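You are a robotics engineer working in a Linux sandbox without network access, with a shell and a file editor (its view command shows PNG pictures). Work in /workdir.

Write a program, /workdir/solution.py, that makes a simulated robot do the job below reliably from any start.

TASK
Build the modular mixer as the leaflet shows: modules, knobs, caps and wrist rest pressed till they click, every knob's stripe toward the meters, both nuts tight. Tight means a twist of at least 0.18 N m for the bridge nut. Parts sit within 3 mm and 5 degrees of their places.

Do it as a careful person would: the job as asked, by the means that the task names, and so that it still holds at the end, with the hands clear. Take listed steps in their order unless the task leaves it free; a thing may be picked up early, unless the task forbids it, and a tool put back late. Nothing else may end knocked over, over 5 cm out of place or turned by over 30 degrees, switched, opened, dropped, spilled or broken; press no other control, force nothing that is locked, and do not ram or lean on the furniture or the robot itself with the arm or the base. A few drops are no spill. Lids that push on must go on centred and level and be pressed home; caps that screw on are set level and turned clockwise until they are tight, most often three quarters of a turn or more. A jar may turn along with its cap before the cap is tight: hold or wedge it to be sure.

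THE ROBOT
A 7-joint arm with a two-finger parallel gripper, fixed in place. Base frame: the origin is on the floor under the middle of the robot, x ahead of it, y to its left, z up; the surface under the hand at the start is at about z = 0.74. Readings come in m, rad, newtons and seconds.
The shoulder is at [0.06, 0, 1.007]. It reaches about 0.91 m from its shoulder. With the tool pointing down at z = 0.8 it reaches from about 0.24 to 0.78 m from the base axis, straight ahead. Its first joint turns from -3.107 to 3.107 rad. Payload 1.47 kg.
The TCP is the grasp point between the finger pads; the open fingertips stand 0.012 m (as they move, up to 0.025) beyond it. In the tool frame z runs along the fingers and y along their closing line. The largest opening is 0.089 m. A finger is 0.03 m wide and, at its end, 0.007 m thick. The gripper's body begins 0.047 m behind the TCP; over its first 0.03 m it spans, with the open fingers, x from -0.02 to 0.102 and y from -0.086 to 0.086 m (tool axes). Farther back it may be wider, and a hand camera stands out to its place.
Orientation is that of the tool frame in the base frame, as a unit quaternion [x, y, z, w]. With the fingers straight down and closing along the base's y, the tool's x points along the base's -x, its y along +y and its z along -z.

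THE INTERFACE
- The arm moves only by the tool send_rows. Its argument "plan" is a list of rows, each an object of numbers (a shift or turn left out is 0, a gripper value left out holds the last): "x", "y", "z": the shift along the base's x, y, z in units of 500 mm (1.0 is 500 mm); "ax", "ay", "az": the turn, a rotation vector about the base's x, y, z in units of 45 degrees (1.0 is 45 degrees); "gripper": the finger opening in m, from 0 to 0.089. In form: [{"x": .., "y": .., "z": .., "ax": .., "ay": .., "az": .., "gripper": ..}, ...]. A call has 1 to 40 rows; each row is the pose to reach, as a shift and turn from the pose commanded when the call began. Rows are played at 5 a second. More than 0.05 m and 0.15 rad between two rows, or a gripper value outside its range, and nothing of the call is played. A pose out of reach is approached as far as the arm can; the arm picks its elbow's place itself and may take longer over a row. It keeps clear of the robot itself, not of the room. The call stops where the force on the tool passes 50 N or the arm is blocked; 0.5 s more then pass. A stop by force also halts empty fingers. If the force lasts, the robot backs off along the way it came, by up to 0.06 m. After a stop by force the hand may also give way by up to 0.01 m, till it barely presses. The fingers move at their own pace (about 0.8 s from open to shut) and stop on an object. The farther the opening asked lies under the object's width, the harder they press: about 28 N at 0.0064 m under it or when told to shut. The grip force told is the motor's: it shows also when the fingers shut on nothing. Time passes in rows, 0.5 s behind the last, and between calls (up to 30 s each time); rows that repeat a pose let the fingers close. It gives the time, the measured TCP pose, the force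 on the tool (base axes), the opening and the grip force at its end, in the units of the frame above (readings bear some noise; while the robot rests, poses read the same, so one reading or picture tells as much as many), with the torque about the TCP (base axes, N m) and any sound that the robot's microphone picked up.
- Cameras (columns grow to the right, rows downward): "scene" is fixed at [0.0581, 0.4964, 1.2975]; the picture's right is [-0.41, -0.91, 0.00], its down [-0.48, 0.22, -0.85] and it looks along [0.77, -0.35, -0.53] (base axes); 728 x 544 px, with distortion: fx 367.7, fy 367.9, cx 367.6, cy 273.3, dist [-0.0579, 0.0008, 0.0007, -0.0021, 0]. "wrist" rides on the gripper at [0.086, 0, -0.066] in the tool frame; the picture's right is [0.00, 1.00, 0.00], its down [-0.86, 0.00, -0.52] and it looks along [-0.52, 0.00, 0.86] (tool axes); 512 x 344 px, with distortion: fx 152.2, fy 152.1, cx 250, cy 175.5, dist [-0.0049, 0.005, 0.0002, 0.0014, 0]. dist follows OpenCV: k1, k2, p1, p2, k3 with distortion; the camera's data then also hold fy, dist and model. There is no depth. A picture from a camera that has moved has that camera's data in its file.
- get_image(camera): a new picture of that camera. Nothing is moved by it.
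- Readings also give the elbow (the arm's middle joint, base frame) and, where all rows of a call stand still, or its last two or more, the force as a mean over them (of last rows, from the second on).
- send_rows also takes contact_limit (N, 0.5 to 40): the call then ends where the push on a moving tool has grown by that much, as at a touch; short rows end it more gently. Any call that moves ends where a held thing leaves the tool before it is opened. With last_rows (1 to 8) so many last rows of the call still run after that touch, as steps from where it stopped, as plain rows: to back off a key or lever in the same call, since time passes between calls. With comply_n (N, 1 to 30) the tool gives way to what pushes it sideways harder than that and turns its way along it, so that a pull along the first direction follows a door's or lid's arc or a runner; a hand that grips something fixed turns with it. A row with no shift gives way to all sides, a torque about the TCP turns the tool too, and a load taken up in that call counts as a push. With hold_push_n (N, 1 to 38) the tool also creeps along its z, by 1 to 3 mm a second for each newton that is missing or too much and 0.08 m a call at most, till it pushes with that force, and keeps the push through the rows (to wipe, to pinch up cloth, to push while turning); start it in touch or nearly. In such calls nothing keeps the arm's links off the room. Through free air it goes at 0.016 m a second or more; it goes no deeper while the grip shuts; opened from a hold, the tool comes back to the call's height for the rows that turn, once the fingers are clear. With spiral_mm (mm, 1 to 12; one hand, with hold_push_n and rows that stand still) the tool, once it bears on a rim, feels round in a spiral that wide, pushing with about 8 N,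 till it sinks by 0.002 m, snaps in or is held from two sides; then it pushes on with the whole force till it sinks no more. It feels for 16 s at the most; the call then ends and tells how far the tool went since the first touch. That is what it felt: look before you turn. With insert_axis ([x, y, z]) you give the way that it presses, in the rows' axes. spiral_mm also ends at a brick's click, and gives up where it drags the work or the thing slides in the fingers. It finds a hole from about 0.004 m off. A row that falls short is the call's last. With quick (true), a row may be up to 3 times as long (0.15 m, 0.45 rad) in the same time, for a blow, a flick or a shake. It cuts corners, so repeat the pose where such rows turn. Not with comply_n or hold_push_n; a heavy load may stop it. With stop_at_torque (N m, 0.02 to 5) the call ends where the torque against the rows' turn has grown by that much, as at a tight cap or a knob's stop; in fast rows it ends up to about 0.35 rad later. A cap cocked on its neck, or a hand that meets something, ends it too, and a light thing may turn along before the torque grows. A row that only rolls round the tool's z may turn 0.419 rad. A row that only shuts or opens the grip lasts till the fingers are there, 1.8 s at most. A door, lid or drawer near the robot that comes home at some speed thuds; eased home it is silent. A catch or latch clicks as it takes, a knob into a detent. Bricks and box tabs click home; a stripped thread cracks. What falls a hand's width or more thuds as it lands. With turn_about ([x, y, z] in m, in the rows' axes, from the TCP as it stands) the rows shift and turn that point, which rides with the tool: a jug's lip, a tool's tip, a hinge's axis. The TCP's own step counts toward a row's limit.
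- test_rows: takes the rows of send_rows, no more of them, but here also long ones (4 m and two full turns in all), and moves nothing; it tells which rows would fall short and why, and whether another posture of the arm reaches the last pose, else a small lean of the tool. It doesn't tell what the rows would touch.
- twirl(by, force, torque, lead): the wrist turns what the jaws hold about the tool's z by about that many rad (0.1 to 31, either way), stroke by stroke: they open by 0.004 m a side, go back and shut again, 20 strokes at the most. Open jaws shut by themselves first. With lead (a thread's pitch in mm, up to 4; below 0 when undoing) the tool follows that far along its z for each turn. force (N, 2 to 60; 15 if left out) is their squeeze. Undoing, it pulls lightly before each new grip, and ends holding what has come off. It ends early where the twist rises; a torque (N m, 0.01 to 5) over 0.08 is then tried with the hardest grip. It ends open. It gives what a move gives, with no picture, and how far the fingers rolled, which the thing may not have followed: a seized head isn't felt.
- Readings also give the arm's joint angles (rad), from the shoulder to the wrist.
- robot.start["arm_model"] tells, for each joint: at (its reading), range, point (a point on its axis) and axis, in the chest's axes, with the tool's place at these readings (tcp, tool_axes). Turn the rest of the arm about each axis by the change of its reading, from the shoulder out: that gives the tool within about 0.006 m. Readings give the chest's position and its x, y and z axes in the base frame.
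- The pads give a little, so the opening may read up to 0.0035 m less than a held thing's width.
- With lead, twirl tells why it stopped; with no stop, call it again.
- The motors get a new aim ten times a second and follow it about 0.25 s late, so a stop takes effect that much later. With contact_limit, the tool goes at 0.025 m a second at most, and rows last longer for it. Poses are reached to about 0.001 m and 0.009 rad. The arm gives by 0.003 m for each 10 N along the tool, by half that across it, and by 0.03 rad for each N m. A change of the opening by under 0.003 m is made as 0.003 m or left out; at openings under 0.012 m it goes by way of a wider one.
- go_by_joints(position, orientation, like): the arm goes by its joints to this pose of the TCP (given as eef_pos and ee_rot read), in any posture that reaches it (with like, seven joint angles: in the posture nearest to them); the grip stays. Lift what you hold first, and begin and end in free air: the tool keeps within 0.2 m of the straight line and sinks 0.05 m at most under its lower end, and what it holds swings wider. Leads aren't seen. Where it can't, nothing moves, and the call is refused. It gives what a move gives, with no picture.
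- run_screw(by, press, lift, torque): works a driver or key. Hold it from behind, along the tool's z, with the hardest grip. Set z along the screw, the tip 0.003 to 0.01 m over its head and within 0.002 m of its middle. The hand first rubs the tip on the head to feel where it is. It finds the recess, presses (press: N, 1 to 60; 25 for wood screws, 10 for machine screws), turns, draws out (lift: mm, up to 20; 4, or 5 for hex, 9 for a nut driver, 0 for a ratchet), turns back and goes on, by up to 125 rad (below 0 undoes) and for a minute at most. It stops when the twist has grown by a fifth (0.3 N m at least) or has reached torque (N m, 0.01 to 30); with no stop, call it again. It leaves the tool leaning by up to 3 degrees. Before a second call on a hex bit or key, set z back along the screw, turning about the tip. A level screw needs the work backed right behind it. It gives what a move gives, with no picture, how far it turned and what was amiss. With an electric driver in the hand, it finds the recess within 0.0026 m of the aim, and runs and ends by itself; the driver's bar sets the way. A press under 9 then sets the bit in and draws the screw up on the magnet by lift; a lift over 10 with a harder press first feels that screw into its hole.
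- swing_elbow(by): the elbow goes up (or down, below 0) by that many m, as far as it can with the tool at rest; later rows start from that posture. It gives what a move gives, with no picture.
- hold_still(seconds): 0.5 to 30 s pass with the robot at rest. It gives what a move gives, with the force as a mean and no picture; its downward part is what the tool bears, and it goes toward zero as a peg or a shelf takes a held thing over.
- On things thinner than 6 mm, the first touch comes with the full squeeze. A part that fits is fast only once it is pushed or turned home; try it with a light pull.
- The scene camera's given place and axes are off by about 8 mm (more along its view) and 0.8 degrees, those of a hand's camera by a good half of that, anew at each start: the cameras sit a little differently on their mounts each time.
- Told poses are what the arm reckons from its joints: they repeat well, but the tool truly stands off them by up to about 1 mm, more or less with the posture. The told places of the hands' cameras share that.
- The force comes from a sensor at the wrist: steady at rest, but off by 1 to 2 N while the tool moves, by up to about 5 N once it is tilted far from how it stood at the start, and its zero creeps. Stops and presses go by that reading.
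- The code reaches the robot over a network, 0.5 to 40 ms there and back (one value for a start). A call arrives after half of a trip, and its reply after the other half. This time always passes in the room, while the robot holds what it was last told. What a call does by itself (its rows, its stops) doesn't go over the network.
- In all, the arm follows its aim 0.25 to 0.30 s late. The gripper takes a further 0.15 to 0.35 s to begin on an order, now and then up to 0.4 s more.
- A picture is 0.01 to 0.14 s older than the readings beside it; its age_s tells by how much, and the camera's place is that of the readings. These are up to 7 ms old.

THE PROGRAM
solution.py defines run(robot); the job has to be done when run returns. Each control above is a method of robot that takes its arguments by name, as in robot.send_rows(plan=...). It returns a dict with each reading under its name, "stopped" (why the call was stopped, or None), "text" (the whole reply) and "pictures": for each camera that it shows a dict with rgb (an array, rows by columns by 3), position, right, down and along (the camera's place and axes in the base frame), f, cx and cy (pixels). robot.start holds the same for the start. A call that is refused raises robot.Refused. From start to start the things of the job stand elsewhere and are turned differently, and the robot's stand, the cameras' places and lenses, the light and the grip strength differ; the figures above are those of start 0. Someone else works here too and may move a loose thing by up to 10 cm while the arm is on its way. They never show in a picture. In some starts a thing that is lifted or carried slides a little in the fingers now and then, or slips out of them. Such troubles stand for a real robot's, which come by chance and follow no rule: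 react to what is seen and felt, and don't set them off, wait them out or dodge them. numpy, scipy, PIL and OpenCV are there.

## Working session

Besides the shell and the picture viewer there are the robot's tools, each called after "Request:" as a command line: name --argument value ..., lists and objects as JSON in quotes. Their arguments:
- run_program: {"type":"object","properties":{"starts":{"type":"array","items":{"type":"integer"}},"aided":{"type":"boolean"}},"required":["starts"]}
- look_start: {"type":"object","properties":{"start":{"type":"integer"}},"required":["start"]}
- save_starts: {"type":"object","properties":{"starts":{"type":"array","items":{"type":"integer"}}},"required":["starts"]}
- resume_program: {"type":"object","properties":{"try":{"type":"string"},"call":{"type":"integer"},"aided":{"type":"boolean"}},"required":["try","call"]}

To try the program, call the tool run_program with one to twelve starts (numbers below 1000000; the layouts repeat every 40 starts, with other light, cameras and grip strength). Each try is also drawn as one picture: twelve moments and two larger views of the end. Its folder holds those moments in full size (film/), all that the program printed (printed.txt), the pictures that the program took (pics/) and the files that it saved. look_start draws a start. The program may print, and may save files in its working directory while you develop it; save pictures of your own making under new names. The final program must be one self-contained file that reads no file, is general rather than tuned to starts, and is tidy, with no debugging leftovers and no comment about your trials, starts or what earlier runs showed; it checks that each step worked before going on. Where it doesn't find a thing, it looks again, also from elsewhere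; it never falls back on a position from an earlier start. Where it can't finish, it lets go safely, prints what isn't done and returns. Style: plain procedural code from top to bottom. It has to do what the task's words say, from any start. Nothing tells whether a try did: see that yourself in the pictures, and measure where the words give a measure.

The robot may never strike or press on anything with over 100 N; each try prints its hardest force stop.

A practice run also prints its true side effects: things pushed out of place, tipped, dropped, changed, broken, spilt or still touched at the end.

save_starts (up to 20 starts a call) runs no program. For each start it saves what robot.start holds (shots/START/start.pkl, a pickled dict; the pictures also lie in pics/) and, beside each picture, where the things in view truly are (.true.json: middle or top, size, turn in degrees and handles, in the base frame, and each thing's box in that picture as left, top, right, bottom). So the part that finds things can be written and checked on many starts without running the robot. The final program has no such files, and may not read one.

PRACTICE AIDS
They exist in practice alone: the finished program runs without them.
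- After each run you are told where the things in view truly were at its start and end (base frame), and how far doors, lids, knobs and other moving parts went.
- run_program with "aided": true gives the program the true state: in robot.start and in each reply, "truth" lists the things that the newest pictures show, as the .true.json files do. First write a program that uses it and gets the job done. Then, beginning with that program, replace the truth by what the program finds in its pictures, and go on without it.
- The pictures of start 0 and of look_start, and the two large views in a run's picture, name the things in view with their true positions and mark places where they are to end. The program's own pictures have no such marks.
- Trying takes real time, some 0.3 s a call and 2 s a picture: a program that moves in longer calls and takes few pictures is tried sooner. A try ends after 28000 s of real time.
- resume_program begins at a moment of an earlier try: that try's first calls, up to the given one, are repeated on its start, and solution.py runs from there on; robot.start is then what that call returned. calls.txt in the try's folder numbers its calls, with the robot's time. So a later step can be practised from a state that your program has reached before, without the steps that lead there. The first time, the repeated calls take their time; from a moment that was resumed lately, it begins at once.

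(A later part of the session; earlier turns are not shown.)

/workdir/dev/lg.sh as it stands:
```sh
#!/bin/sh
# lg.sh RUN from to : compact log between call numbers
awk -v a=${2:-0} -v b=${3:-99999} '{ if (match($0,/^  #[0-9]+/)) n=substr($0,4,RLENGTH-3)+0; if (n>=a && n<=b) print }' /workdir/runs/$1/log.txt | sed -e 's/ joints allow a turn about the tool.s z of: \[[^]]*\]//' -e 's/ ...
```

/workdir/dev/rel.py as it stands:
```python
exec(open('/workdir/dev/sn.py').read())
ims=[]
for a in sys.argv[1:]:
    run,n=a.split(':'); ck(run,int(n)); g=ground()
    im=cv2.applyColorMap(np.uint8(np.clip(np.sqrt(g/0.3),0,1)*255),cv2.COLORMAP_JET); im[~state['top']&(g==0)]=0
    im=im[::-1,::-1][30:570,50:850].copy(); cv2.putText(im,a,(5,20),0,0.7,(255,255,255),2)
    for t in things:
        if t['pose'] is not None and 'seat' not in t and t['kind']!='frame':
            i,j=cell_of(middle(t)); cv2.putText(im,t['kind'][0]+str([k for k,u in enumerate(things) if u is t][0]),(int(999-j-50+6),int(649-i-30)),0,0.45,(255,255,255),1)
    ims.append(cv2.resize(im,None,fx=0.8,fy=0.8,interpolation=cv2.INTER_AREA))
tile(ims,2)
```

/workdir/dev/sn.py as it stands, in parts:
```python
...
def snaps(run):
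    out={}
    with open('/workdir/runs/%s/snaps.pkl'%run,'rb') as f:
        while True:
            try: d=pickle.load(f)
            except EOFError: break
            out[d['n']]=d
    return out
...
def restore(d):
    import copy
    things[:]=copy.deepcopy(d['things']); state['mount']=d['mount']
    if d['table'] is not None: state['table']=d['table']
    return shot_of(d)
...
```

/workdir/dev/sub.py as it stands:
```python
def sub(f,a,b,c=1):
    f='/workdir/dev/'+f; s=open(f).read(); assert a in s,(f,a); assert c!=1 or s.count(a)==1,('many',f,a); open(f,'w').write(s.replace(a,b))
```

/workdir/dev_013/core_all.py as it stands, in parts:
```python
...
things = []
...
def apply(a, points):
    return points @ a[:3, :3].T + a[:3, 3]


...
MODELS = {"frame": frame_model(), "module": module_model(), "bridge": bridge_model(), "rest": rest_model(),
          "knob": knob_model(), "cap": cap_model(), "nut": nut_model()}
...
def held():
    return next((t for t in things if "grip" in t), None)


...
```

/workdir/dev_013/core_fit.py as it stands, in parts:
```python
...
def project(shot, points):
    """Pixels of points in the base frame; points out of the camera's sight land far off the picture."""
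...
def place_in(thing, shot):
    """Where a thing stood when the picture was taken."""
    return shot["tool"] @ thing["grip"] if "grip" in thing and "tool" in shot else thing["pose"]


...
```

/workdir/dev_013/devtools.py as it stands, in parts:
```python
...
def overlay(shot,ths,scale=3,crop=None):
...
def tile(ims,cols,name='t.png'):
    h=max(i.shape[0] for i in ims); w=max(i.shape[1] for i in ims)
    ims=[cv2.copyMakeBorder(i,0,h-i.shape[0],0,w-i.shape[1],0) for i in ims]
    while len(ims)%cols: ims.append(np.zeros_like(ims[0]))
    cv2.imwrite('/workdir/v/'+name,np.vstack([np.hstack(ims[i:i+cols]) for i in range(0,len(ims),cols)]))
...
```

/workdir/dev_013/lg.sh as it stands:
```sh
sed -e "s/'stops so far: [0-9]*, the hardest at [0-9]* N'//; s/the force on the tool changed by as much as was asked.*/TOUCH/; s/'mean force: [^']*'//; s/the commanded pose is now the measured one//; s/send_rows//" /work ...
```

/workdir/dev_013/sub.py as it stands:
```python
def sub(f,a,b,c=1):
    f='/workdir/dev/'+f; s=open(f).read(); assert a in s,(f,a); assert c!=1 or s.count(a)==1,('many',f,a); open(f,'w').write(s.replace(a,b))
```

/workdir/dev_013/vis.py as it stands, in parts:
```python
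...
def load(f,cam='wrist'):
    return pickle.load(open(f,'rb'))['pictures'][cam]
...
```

```bash
cd /workdir && cat > dev/crop.py <<'E'
exec(open('/workdir/dev/sn.py').read())
# crop.py scale half RUN n[:thing index] ...
sc,half=float(sys.argv[1]),int(sys.argv[2]); ims=[]
for a in sys.argv[3:]:
    if '_' in a: S=snaps(a); continue
    raw=a.endswith('r'); a=a.rstrip('r'); n=min(S,key=lambda k:abs(k-int(a.split(':')[0]))); s=restore(S[n])
    t=things[int(a.split(':')[1])] if ':' in a else held()
    u=project(s,apply(place_in(t,s),MODELS[t['kind']]['middle'])); im=overlay(s,[] if raw else [t],sc)
    im=cv2.getRectSubPix(im,(int(2*half*sc),)*2,tuple(map(float,(u+.5)*sc))); cv2.putText(im,str(n),(5,20),0,0.7,(0,255,255),2); ims.append(im)
tile(ims,max(1,1290//ims[0].shape[1]))
E
python3 dev/crop.py 5 25 014_start9 1241r 1437r 1525r 2178r 1913r 014_start3 273r 014_start63 644r 013_start6 387r 183r 226r; dev/lg.sh 014_start0 88 101 170 | grep -v "^#[0-9]* 2 t"; dev/lg.sh 014_start0 102 108 170 | grep mod; dev/lg.sh 014_start94 196 214 170 | grep -v "^#[0-9]* 2 t"
```

```text
#88 3 t188 p[504.3 152.7 812.2] F[0.5 0.2 0.0] Tz-0.01 w17.6 g0
#89 4 t189 p[504.4 153.2 840.8] F[0.5 0.4 -0.2] Tz-0.01 w17.6 g0
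ADVANCE module3.None tries 0 call 89
#90 20 t194 p[574.7 441.5 868.9] F[0.2 0.1 -0.2] Tz-0.01 w88.8 g0
confirm @91 module3.None True 0.77 (655.4 480.0 739.8|-84.6 0.0 -0.0) moved 0.6 ERR[-1.6 1.0 0.2|0.4] tilt 0 micr
inspect module3.mic (655.4 480.0 739.8|-84.6 0.0 -0.0) ERR[-1.6 1.0 0.2|0.4] tilt 0 micr
PLAN module3.mic cost 0.83 w8 tilt 24 spin 1.1 land (568.0 368.0 739.8|-64.6 0.0 -0.0) side [ 0.  0. -1.] 0.5s
#92 16 t200 p[654.0 473.3 844.7] F[0.8 -0.3 -0.5] Tz0.04 w54.8 g0
confirm @93 module3.mic True 0.57 (655.7 479.8 739.8|-84.5 0.0 -0.0) moved 0.4 ERR[-1.3 0.8 0.2|0.5] tilt 0 micr
#99 6{cl6} t206 p[654.4 472.4 810.2] F[0.8 -0.3 -0.5] Tz0.04 w20.0 g0
#100 3 t208 p[654.4 472.4 810.2] F[0.7 -0.2 -0.6] Tz0.04 w0.0 g23
LOSE module3.mic (656.2 479.9 739.8|-84.1 0.4 0.2) call 100 by ['build', 'advance', 'pick', 'still_held']
#101 3 t210 p[654.4 472.4 810.2] F[0.8 -0.2 -0.6] Tz0.04 w20.0 g0
RECOVER ['module3.mic'] call 102
module3.mic (661.7 510.2 739.8|-82.9 0.0 0.0) ERR[-1.3 1.2 0.2|0.1] tilt 0 micr
ADVANCE module4.None tries 0 call 108
#196 23 t407 p[489.6 -286.6 804.2] F[-0.1 0.5 0.1] Tz0.01 w66.0 g0
confirm @197 knob7.red True 1.00 (488.8 -286.8 740.0|-166.1 0.0 0.0) moved 0.6 ERR[-0.2 0.2 -0.0|-0.1] tilt 0 push
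#203 7{cl6} t413 p[489.1 -287.9 769.4] F[-0.2 0.4 -0.4] Tz0.01 w30.8 g0
#204 3 t415 p[489.2 -287.8 769.4] F[-0.6 0.5 -0.5] Tz0.01 w0.0 g23
LOSE knob7.red (488.8 -286.8 740.0|-166.6 0.0 0.0) call 204 by ['build', 'advance', 'pick', 'still_held']
#205 3 t417 p[489.2 -287.8 769.4] F[-0.6 0.5 -0.6] Tz0.01 w30.8 g0
#206 3 t418 p[489.7 -287.5 818.6] F[-0.3 0.0 0.0] Tz0.01 w30.8 g0
RECOVER ['knob7.red'] call 206
#207 14 t422 p[525.2 -260.0 899.9] F[-0.4 0.3 -0.2] Tz0.00 w88.8 g0
#209 20 t426 p[452.2 -262.5 900.0] F[-0.3 0.3 0.2] Tz0.01 w88.8 g0
#211 20 t431 p[478.5 -330.9 900.0] F[0.2 0.0 0.0] Tz0.01 w88.8 g0
FOUND 1s mount (-4.2 -1.8 16.0|-0.1 0.0 -0.2) missing []
frame0.None (467.5 -14.0 740.0|8.5 -0.0 0.0) ERR[0.5 1.0 -0.5|0.5] tilt 0 mixe
knob7.red (495.4 -373.6 740.0|-170.0 0.0 -0.0) ERR[0.4 1.4 0.0|-0.0] tilt 0 push
ADVANCE knob5.red tries 0 call 212
#213 13 t437 p[349.3 -344.3 819.1] F[-0.3 0.3 -0.5] Tz0.01 w88.8 g0
confirm @214 knob5.red True 0.94 (382.3 -314.2 740.0|-20.7 -0.0 0.0) moved 0.7 ERR[0.3 0.8 -0.0|-0.7] tilt 0 push
inspect knob5.red (382.3 -314.2 740.0|-21.2 -0.0 0.0) ERR[0.3 0.8 -0.0|-1.2] tilt 0 push
PLAN knob5.red cost 0.11 w19 tilt 0 spin 2.4 seat (22.0 59.0 46.2|0.0 0.0 0.0) 0.3s
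```

View /workdir/v/t.png

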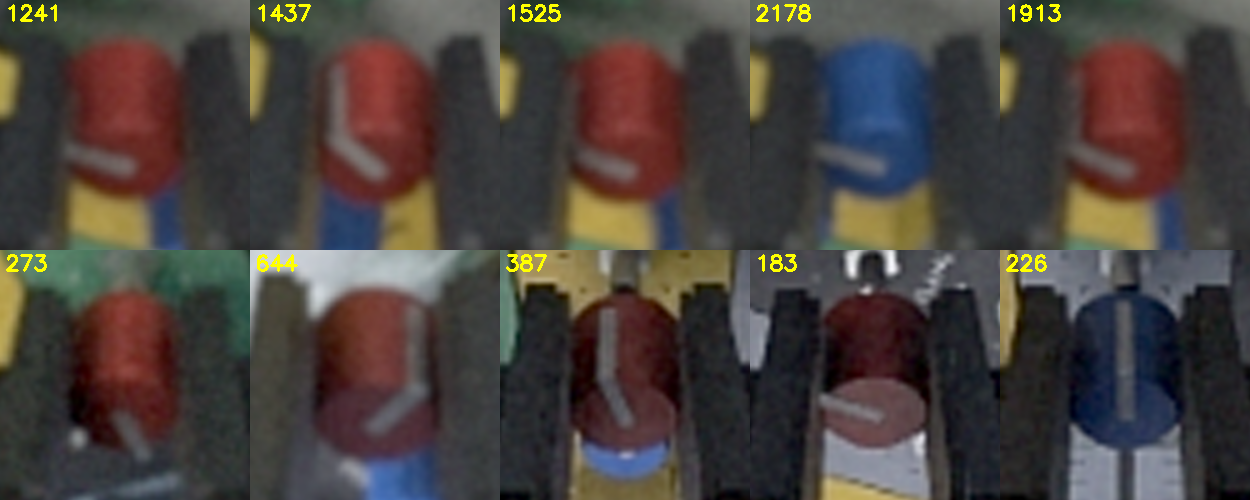

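```bash
cd /workdir && dev/lg.sh 014_start63 1179 1280 150 | grep -v "^#" | grep -v "^ADV\|^RECOV\|^frame\|above\|^lined\|PRESS\|FOUND" | grep knob6 | head -24; dev/lg.sh 014_start35 3183 3230 150 | grep "rest18"; dev/lg.sh 014_start35 3510 3560 150 | grep "rest18"; dev/lg.sh 014_start1 345 384 150 | grep knob6
```

```text
LOSE knob6.red (576.3 -50.5 797.0|-64.4 -0.2 0.0) call 1179 by ['advance', 'mount', 'line_up', 'still_held']
knob6.red (610.0 -106.8 740.0|-133.2 -0.0 0.0) ERR[-5.0 -0.8 -0.0|71.8] tilt 90 push
confirm @1239 knob6.red True 0.45 (614.2 -109.3 740.0|-46.5 -0.0 0.0) moved 4.9 ERR[-0.8 -3.3 -0.0|158.5] tilt 90 push
inspect knob6.red (610.0 -116.4 749.3|-23.9 -0.0 -90.0) ERR[-1.3 -2.1 0.3|-178.9] tilt 90 push
PLAN knob6.red cost 0.71 w19 tilt 0 spin -1.8 land (615.4 -25.0 749.3|-3.9 -0.0 -90.0) side [0. 1. 0.] 0.4s
confirm @1243 knob6.red True 0.91 (610.0 -116.7 749.3|-22.7 -0.0 -90.0) moved 0.3 ERR[-1.6 -2.4 0.3|-177.7] tilt 90 push
grip @1252 knob6.red 0.72 change (-0.1 -0.1 0.4|0.0 2.0 157.6) ERR[-1.2 -2.3 -0.6|-0.8] tilt 89 push
LOSE knob6.red (598.9 -24.4 749.3|-0.4 -0.0 -90.0) call 1258 by ['inspect', 'confirm', 'notice']
knob6.red (569.3 -87.6 740.0|-129.7 0.0 -0.0) ERR[-1.7 -0.6 -0.0|-38.7] tilt 90 push
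LOSE knob6.red (570.8 -85.7 740.0|-95.5 0.0 0.0) call 1267 by ['advance', 'inspect', 'confirm']
confirm @1267 knob6.red False 0.42 None  
knob6.red (570.2 -86.4 740.0|-154.2 -0.0 0.0) ERR[-0.8 0.6 -0.0|-63.2] tilt 90 push
LOSE knob6.red (569.2 -85.7 740.0|95.3 0.0 0.0) call 1275 by ['advance', 'inspect', 'confirm']
confirm @1275 knob6.red False 0.31 None  
knob6.red (570.2 -86.4 740.0|-151.7 -0.0 -0.0) ERR[-0.8 0.6 -0.0|-60.7] tilt 90 push
LOSE rest18.None (163.2 472.1 805.0|-49.4 0.5 -0.1) call 3183 by ['advance', 'mount', 'line_up', 'still_held']
RECOVER ['rest18.None'] call 3185
rest18.None (147.0 532.2 755.0|119.8 0.0 -90.0) 
ADVANCE rest18.None tries 1 call 3191
confirm @3193 rest18.None True 0.62 (146.9 532.1 755.0|119.5 -0.0 -90.0) moved 0.1 
inspect rest18.None (146.9 532.1 755.0|119.5 -0.0 -90.0) 
PLAN rest18.None cost 1.77 w16 tilt 0 spin 0.7 land (141.4 536.9 750.0|99.5 0.0 -42.0) side [ 0.  0. -1.] 1.7s
confirm @3195 rest18.None True 0.69 (146.8 532.5 755.0|119.7 -0.0 -90.0) moved 0.3 
grip @3204 rest18.None 0.73 change (-0.2 0.3 -2.1|0.2 1.0 0.1) 
ADVANCE rest18.None tries 2 call 3208
confirm @3210 rest18.None True 0.83 (142.9 537.6 740.0|100.4 0.0 0.0) moved 1.4 
inspect rest18.None (142.9 537.6 740.0|100.4 0.0 0.0) 
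PLAN rest18.None cost 0.30 w30 tilt 0 spin 0.3 seat (0.0 -107.0 45.0|180.0 0.0 0.0) 0.2s
confirm @3212 rest18.None True 0.72 (142.7 538.9 740.0|100.4 0.0 0.0) moved 1.4 
grip @3218 rest18.None 0.70 change (0.1 0.3 0.8|-0.0 -0.4 -0.1) 
PRESS rest18.None False 
grip @3231 rest18.None 0.48 change (0.5 -2.2 -1.6|-0.1 -0.7 0.4) 
ADVANCE rest18.None tries 8 call 3513
LOSE rest18.None (137.3 417.4 740.8|133.7 -0.4 -0.1) call 3515 by ['inspect', 'confirm', 'notice']
confirm @3515 rest18.None False 0.69 None  
RECOVER ['rest18.None'] call 3515
rest18.None (165.5 388.1 756.5|-46.3 -0.0 -180.0) 
ADVANCE rest18.None tries 9 call 3521
confirm @3523 rest18.None True 0.83 (165.4 388.0 756.5|-46.2 -0.0 -180.0) moved 0.1 
inspect rest18.None (165.4 388.0 756.5|-46.2 -0.0 -180.0) 
PLAN rest18.None cost 1.19 w30 tilt 0 spin 1.0 land (164.2 387.6 827.6|-46.2 48.0 180.0) side [1. 0. 0.] 0.8s
confirm @3525 rest18.None True 0.77 (165.6 388.5 756.5|-46.3 -0.0 -180.0) moved 0.5 
LOSE rest18.None (165.8 388.7 808.8|-46.2 1.0 -179.9) call 3533 by ['build', 'advance', 'put_down', 'still_held']
RECOVER ['rest18.None'] call 3535
FOUND 28s mount (3.1 1.5 -3.0|0.1 0.1 -0.1) missing ['rest18.None']
LOSE knob6.red (424.5 -121.1 740.0|-66.6 -0.0 0.0) call 347 by ['advance', 'inspect', 'confirm']
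confirm @347 knob6.red False 0.44 None  
RECOVER ['knob6.red'] call 347
knob6.red (426.1 -121.9 740.0|-54.8 0.0 -0.0) ERR[0.1 1.1 0.0|25.2] tilt 90 push
ADVANCE knob6.red tries 4 call 353
confirm @355 knob6.red True 0.45 (424.6 -120.3 740.0|-71.2 -0.0 -0.0) moved 2.2 ERR[-1.4 2.7 0.0|8.8] tilt 90 push
inspect knob6.red (416.6 -123.1 749.3|-80.2 -0.0 -90.0) ERR[-0.5 1.4 0.3|-0.2] tilt 90 push
PLAN knob6.red cost 1.33 w19 tilt 30 spin -2.7 land (419.8 -136.7 744.4|-80.2 0.0 -28.0) side [ 0.  0. -1.] 0.5s
confirm @359 knob6.red True 0.78 (417.2 -123.5 749.3|-80.0 -0.0 -90.0) moved 0.7 ERR[0.0 1.0 0.3|-0.0] tilt 90 push
grip @368 knob6.red 0.82 change (0.6 -0.1 0.9|4.8 -61.3 172.0) ERR[-2.1 0.0 -1.3|-105.3] tilt 28 push
ADVANCE knob6.red tries 5 call 374
LOSE knob6.red (416.6 -139.1 740.0|-3.3 -0.0 0.0) call 376 by ['advance', 'inspect', 'confirm']
confirm @376 knob6.red False -0.11 None  
RECOVER ['knob6.red'] call 376
knob6.red (425.1 -77.3 740.0|-49.2 -0.0 -0.0) ERR[-0.9 0.7 -0.0|-0.2] tilt 0 push
```

```bash
cd /workdir && python3 dev/crop.py 1.6 130 014_start35 3193:18r 3210:18r 3515:18r && cp v/t.png v/a.png && python3 dev/crop.py 5 25 014_start63 1239:6r 1241:6r 1243:6r 1252r 1267:6r 014_start1 355:6r 357:6r 359:6r 368r 382:6r && python3 -c "
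import cv2,numpy as np
a,b=cv2.imread('/workdir/v/a.png'),cv2.imread('/workdir/v/t.png'); w=min(a.shape[1],b.shape[1]); cv2.imwrite('/workdir/v/t.png',np.vstack([a[:,:w],b[:,:w]]))"
```

```text
Traceback (most recent call last):
  File "/workdir/dev/crop.py", line 8, in <module>
    u=project(s,apply(place_in(t,s),MODELS[t['kind']]['middle'])); im=overlay(s,[] if raw else [t],sc)
                ~~~~~^^^^^^^^^^^^^^^^^^^^^^^^^^^^^^^^^^^^^^^^^^^
  File "<string>", line 37, in apply
TypeError: 'NoneType' object is not subscriptable
```

View /workdir/v/t.png

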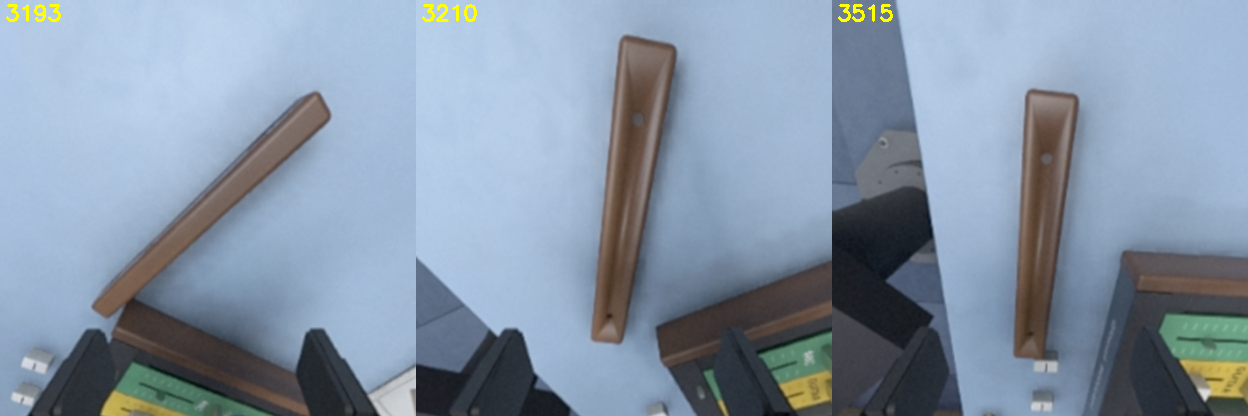

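```bash
cd /workdir
python3 - <<'E'
import re,glob,numpy as np
R={}
for f in sorted(glob.glob('/workdir/runs/01[34]_start*/log.txt')):
    L=open(f).read().split('\n'); yaw=None; p=None; seg=None
    for l in L:
        m=re.match(r'\s+frame0.None \((\S+) (\S+) \S+\|(\S+)',l)
        if m: yaw=np.radians(float(m[3]))
        m=re.match(r'  #(\d+) (.*?) t\d+ p\[(.*?)\] F\[(.*?)\]',l)
        if m:
            p=np.array(m[3].split(),float)
            if seg is not None: seg.append((p,np.array(m[4].split(),float),m[2]))
        m=re.match(r'lined True \((\S+) (\S+)',l)
        if m: p0=p; seg=[]; off=np.array([float(m[1]),float(m[2])])
        m=re.match(r'PRESS ([a-z]+)\d+\S* True',l)
        if m:
            d=(seg[-1][0]-p0)[:2]; c,s=np.cos(yaw),np.sin(yaw); dl=np.array([c*d[0]+s*d[1],-s*d[0]+c*d[1]])+off
            R.setdefault(m[1],[]).append((f[14:-8],dl,len(seg),any('spiral' in x[2] for x in seg),seg[-1][1][2]))
for k,v in R.items():
    D=np.array([x[1] for x in v]); print(k,len(v),'mean',D.mean(0).round(2),'sd',D.std(0).round(2),'spirals',sum(x[3] for x in v),'Fz',np.percentile([x[4] for x in v],[0,50,100]))
    if k in('bridge','rest'): print('   ',[(x[0][9:],x[1].round(1).tolist(),int(x[3])) for x in v])
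E
grep -h "twirl" runs/014_start*/log.txt | sed 's/.*lead.: 1.0}//; s/joints allow.*\]//; s/F\[[^]]*\]//; s/ g0 j7 [-0-9.]*//' | awk '{ $1=""; print}' | grep -v "strokes: [67]$" | cut -c1-200 | awk '{k=$0; sub(/.*strokes: [0-9]+/,"",k); c[k]++} END {for (k in c) print c[k],k}'; grep -h "50 N\|force on the tool pass" runs/014_start*/log.txt | cut -c1-170 | head -4; python3 -c "
import json;d=json.load(open('/workdir/shots/9/pics/000_scene.true.json'));d=d['things'] if isinstance(d,dict) else d
print([u for u in d if 'line' in u['name']])"
```

```text
module 52 mean [0.09 0.42] sd [0.55 0.47] spirals 6 Fz [-2.   23.45 25.1 ]
knob 100 mean [0.08 0.49] sd [0.38 0.52] spirals 7 Fz [ 0.4  13.95 26.7 ]
cap 45 mean [-0.05  0.31] sd [0.98 1.19] spirals 11 Fz [-0.4 11.5 24.2]
bridge 10 mean [ 0.18 -1.68] sd [1.3 0.7] spirals 9 Fz [-2.2 -1.2  6.6]
    [('16', [-0.6, -1.7], 1), ('6', [1.8, -1.1], 1), ('0', [0.2, -0.3], 0), ('1', [1.1, -2.0], 1), ('19', [-2.6, -1.8], 1), ('3', [1.6, -1.6], 1), ('35', [-0.7, -2.4], 1), ('4', [-0.6, -0.9], 1), ('5', [1.6, -2.5], 1), ('71', [-0.0, -2.5], 1)]
rest 10 mean [-0.21  0.58] sd [1.75 0.77] spirals 1 Fz [21.4  26.65 32.2 ]
    [('16', [0.4, 0.1], 0), ('6', [0.8, 1.2], 0), ('0', [-3.8, 0.9], 1), ('1', [0.4, 0.8], 0), ('19', [2.4, -0.2], 0), ('2', [-0.2, -0.4], 0), ('3', [-2.8, -0.4], 0), ('4', [-0.7, 1.6], 0), ('5', [0.9, 0.4], 0), ('71', [0.6, 1.8], 0)]
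nut 24 mean [ 0.08 -0.2 ] sd [1.04 0.88] spirals 3 Fz [-0.4   1.15  8.7 ]
16  stopped: the twist at the wrist rose to the torque asked for
2  stopped: the grip shut on nothing
1  stopped: it turns too hard, or the strokes slip, at about 0.26 N m
  #3484 6{'hold_push_n': 32} t5596 p[295.2 372.9 817.9] F[-0.1 -0.6 3.1] Tz0.05 w30.0 g28 j7 -1.01 joints allow a turn about the tool's z of: [4.189, -2.443] stopped in r
  #1008 6{'hold_push_n': 14} t2470 p[488.1 -72.9 806.6] F[-0.6 -0.6 2.2] Tz0.01 w18.7 g27 j7 -0.34 joints allow a turn about the tool's z of: [3.84, -2.967] stopped in ro
  #1735 6{'hold_push_n': 12} t3710 p[365.7 -74.1 794.4] F[0.2 1.4 0.8] Tz0.01 w15.8 g28 j7 0.33 joints allow a turn about the tool's z of: [3.142, -3.665] stopped in row 
  #2790 6{'hold_push_n': 12} t5275 p[366.7 -74.4 794.3] F[-2.8 1.9 7.2] Tz0.00 w15.8 g28 j7 -0.00 joints allow a turn about the tool's z of: [3.316, -3.665] stopped in ro
[{'name': 'line module', 'centre': [0.428, 0.578, 0.761], 'size': [0.043, 0.19, 0.057], 'yaw': 120.0, 'tilt': 87, 'foot_top_z': [0.738, 0.784], 'box': [254, 362, 330, 432]}]
```

```bash
cd /workdir && ls dev && wc -l dev/core_*.py dev/wrap.py && cat dev/build.sh
```

```text
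build.sh
c1.py
c2.py
c3.py
c4.py
core_all.py
core_arm.py
core_cal.py
core_find.py
core_fit.py
core_job.py
core_models.py
core_parts.py
core_plan.py
crop.py
d6.npy
data.py
devtools.py
e1.py
e2.py
e3.py
e4.py
e_common.py
exp_move.py
f1.py
f2.py
f3.py
f4.py
f5.py
f6.py
f7.py
f8.py
frames.pkl
lg.sh
lib0.py
load.py
long0.pkl
long35.pkl
m1.py
m2.py
m3.py
m4.py
m5.py
m6.py
m7.py
mk.sh
mont.py
mount6.npy
mounts.pkl
p1.py
rel.py
s1.py
sm.sh
sn.py
sub.py
t1.py
t2.py
t3.py
vis.py
wrap.py
  1589 dev/core_all.py
   126 dev/core_arm.py
    17 dev/core_cal.py
   128 dev/core_find.py
   228 dev/core_fit.py
   390 dev/core_job.py
   284 dev/core_models.py
   236 dev/core_parts.py
   180 dev/core_plan.py
    84 dev/wrap.py
  3262 total
#!/bin/sh
# build.sh final | dev [resume checkpoint] [extra file]
cd /workdir/dev
cat core_models.py core_fit.py core_cal.py core_find.py core_parts.py core_arm.py core_plan.py core_job.py > core_all.py
if [ "$1" = final ]; then cp core_all.py ../solution.py; exit; fi
{ cat core_all.py; echo; if [ -n "$2" ] && [ "$2" != - ]; then echo "RESUME = '/workdir/runs/$2'"; else echo "RESUME = None"; fi
  if [ -n "$3" ]; then python3 -c "print('DEV_EXTRA = [%r]' % open('$3').read())"; else echo "DEV_EXTRA = []"; fi; cat wrap.py; } > ../solution.py
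python3 -m py_compile ../solution.py; rm -rf ../__pycache__
```

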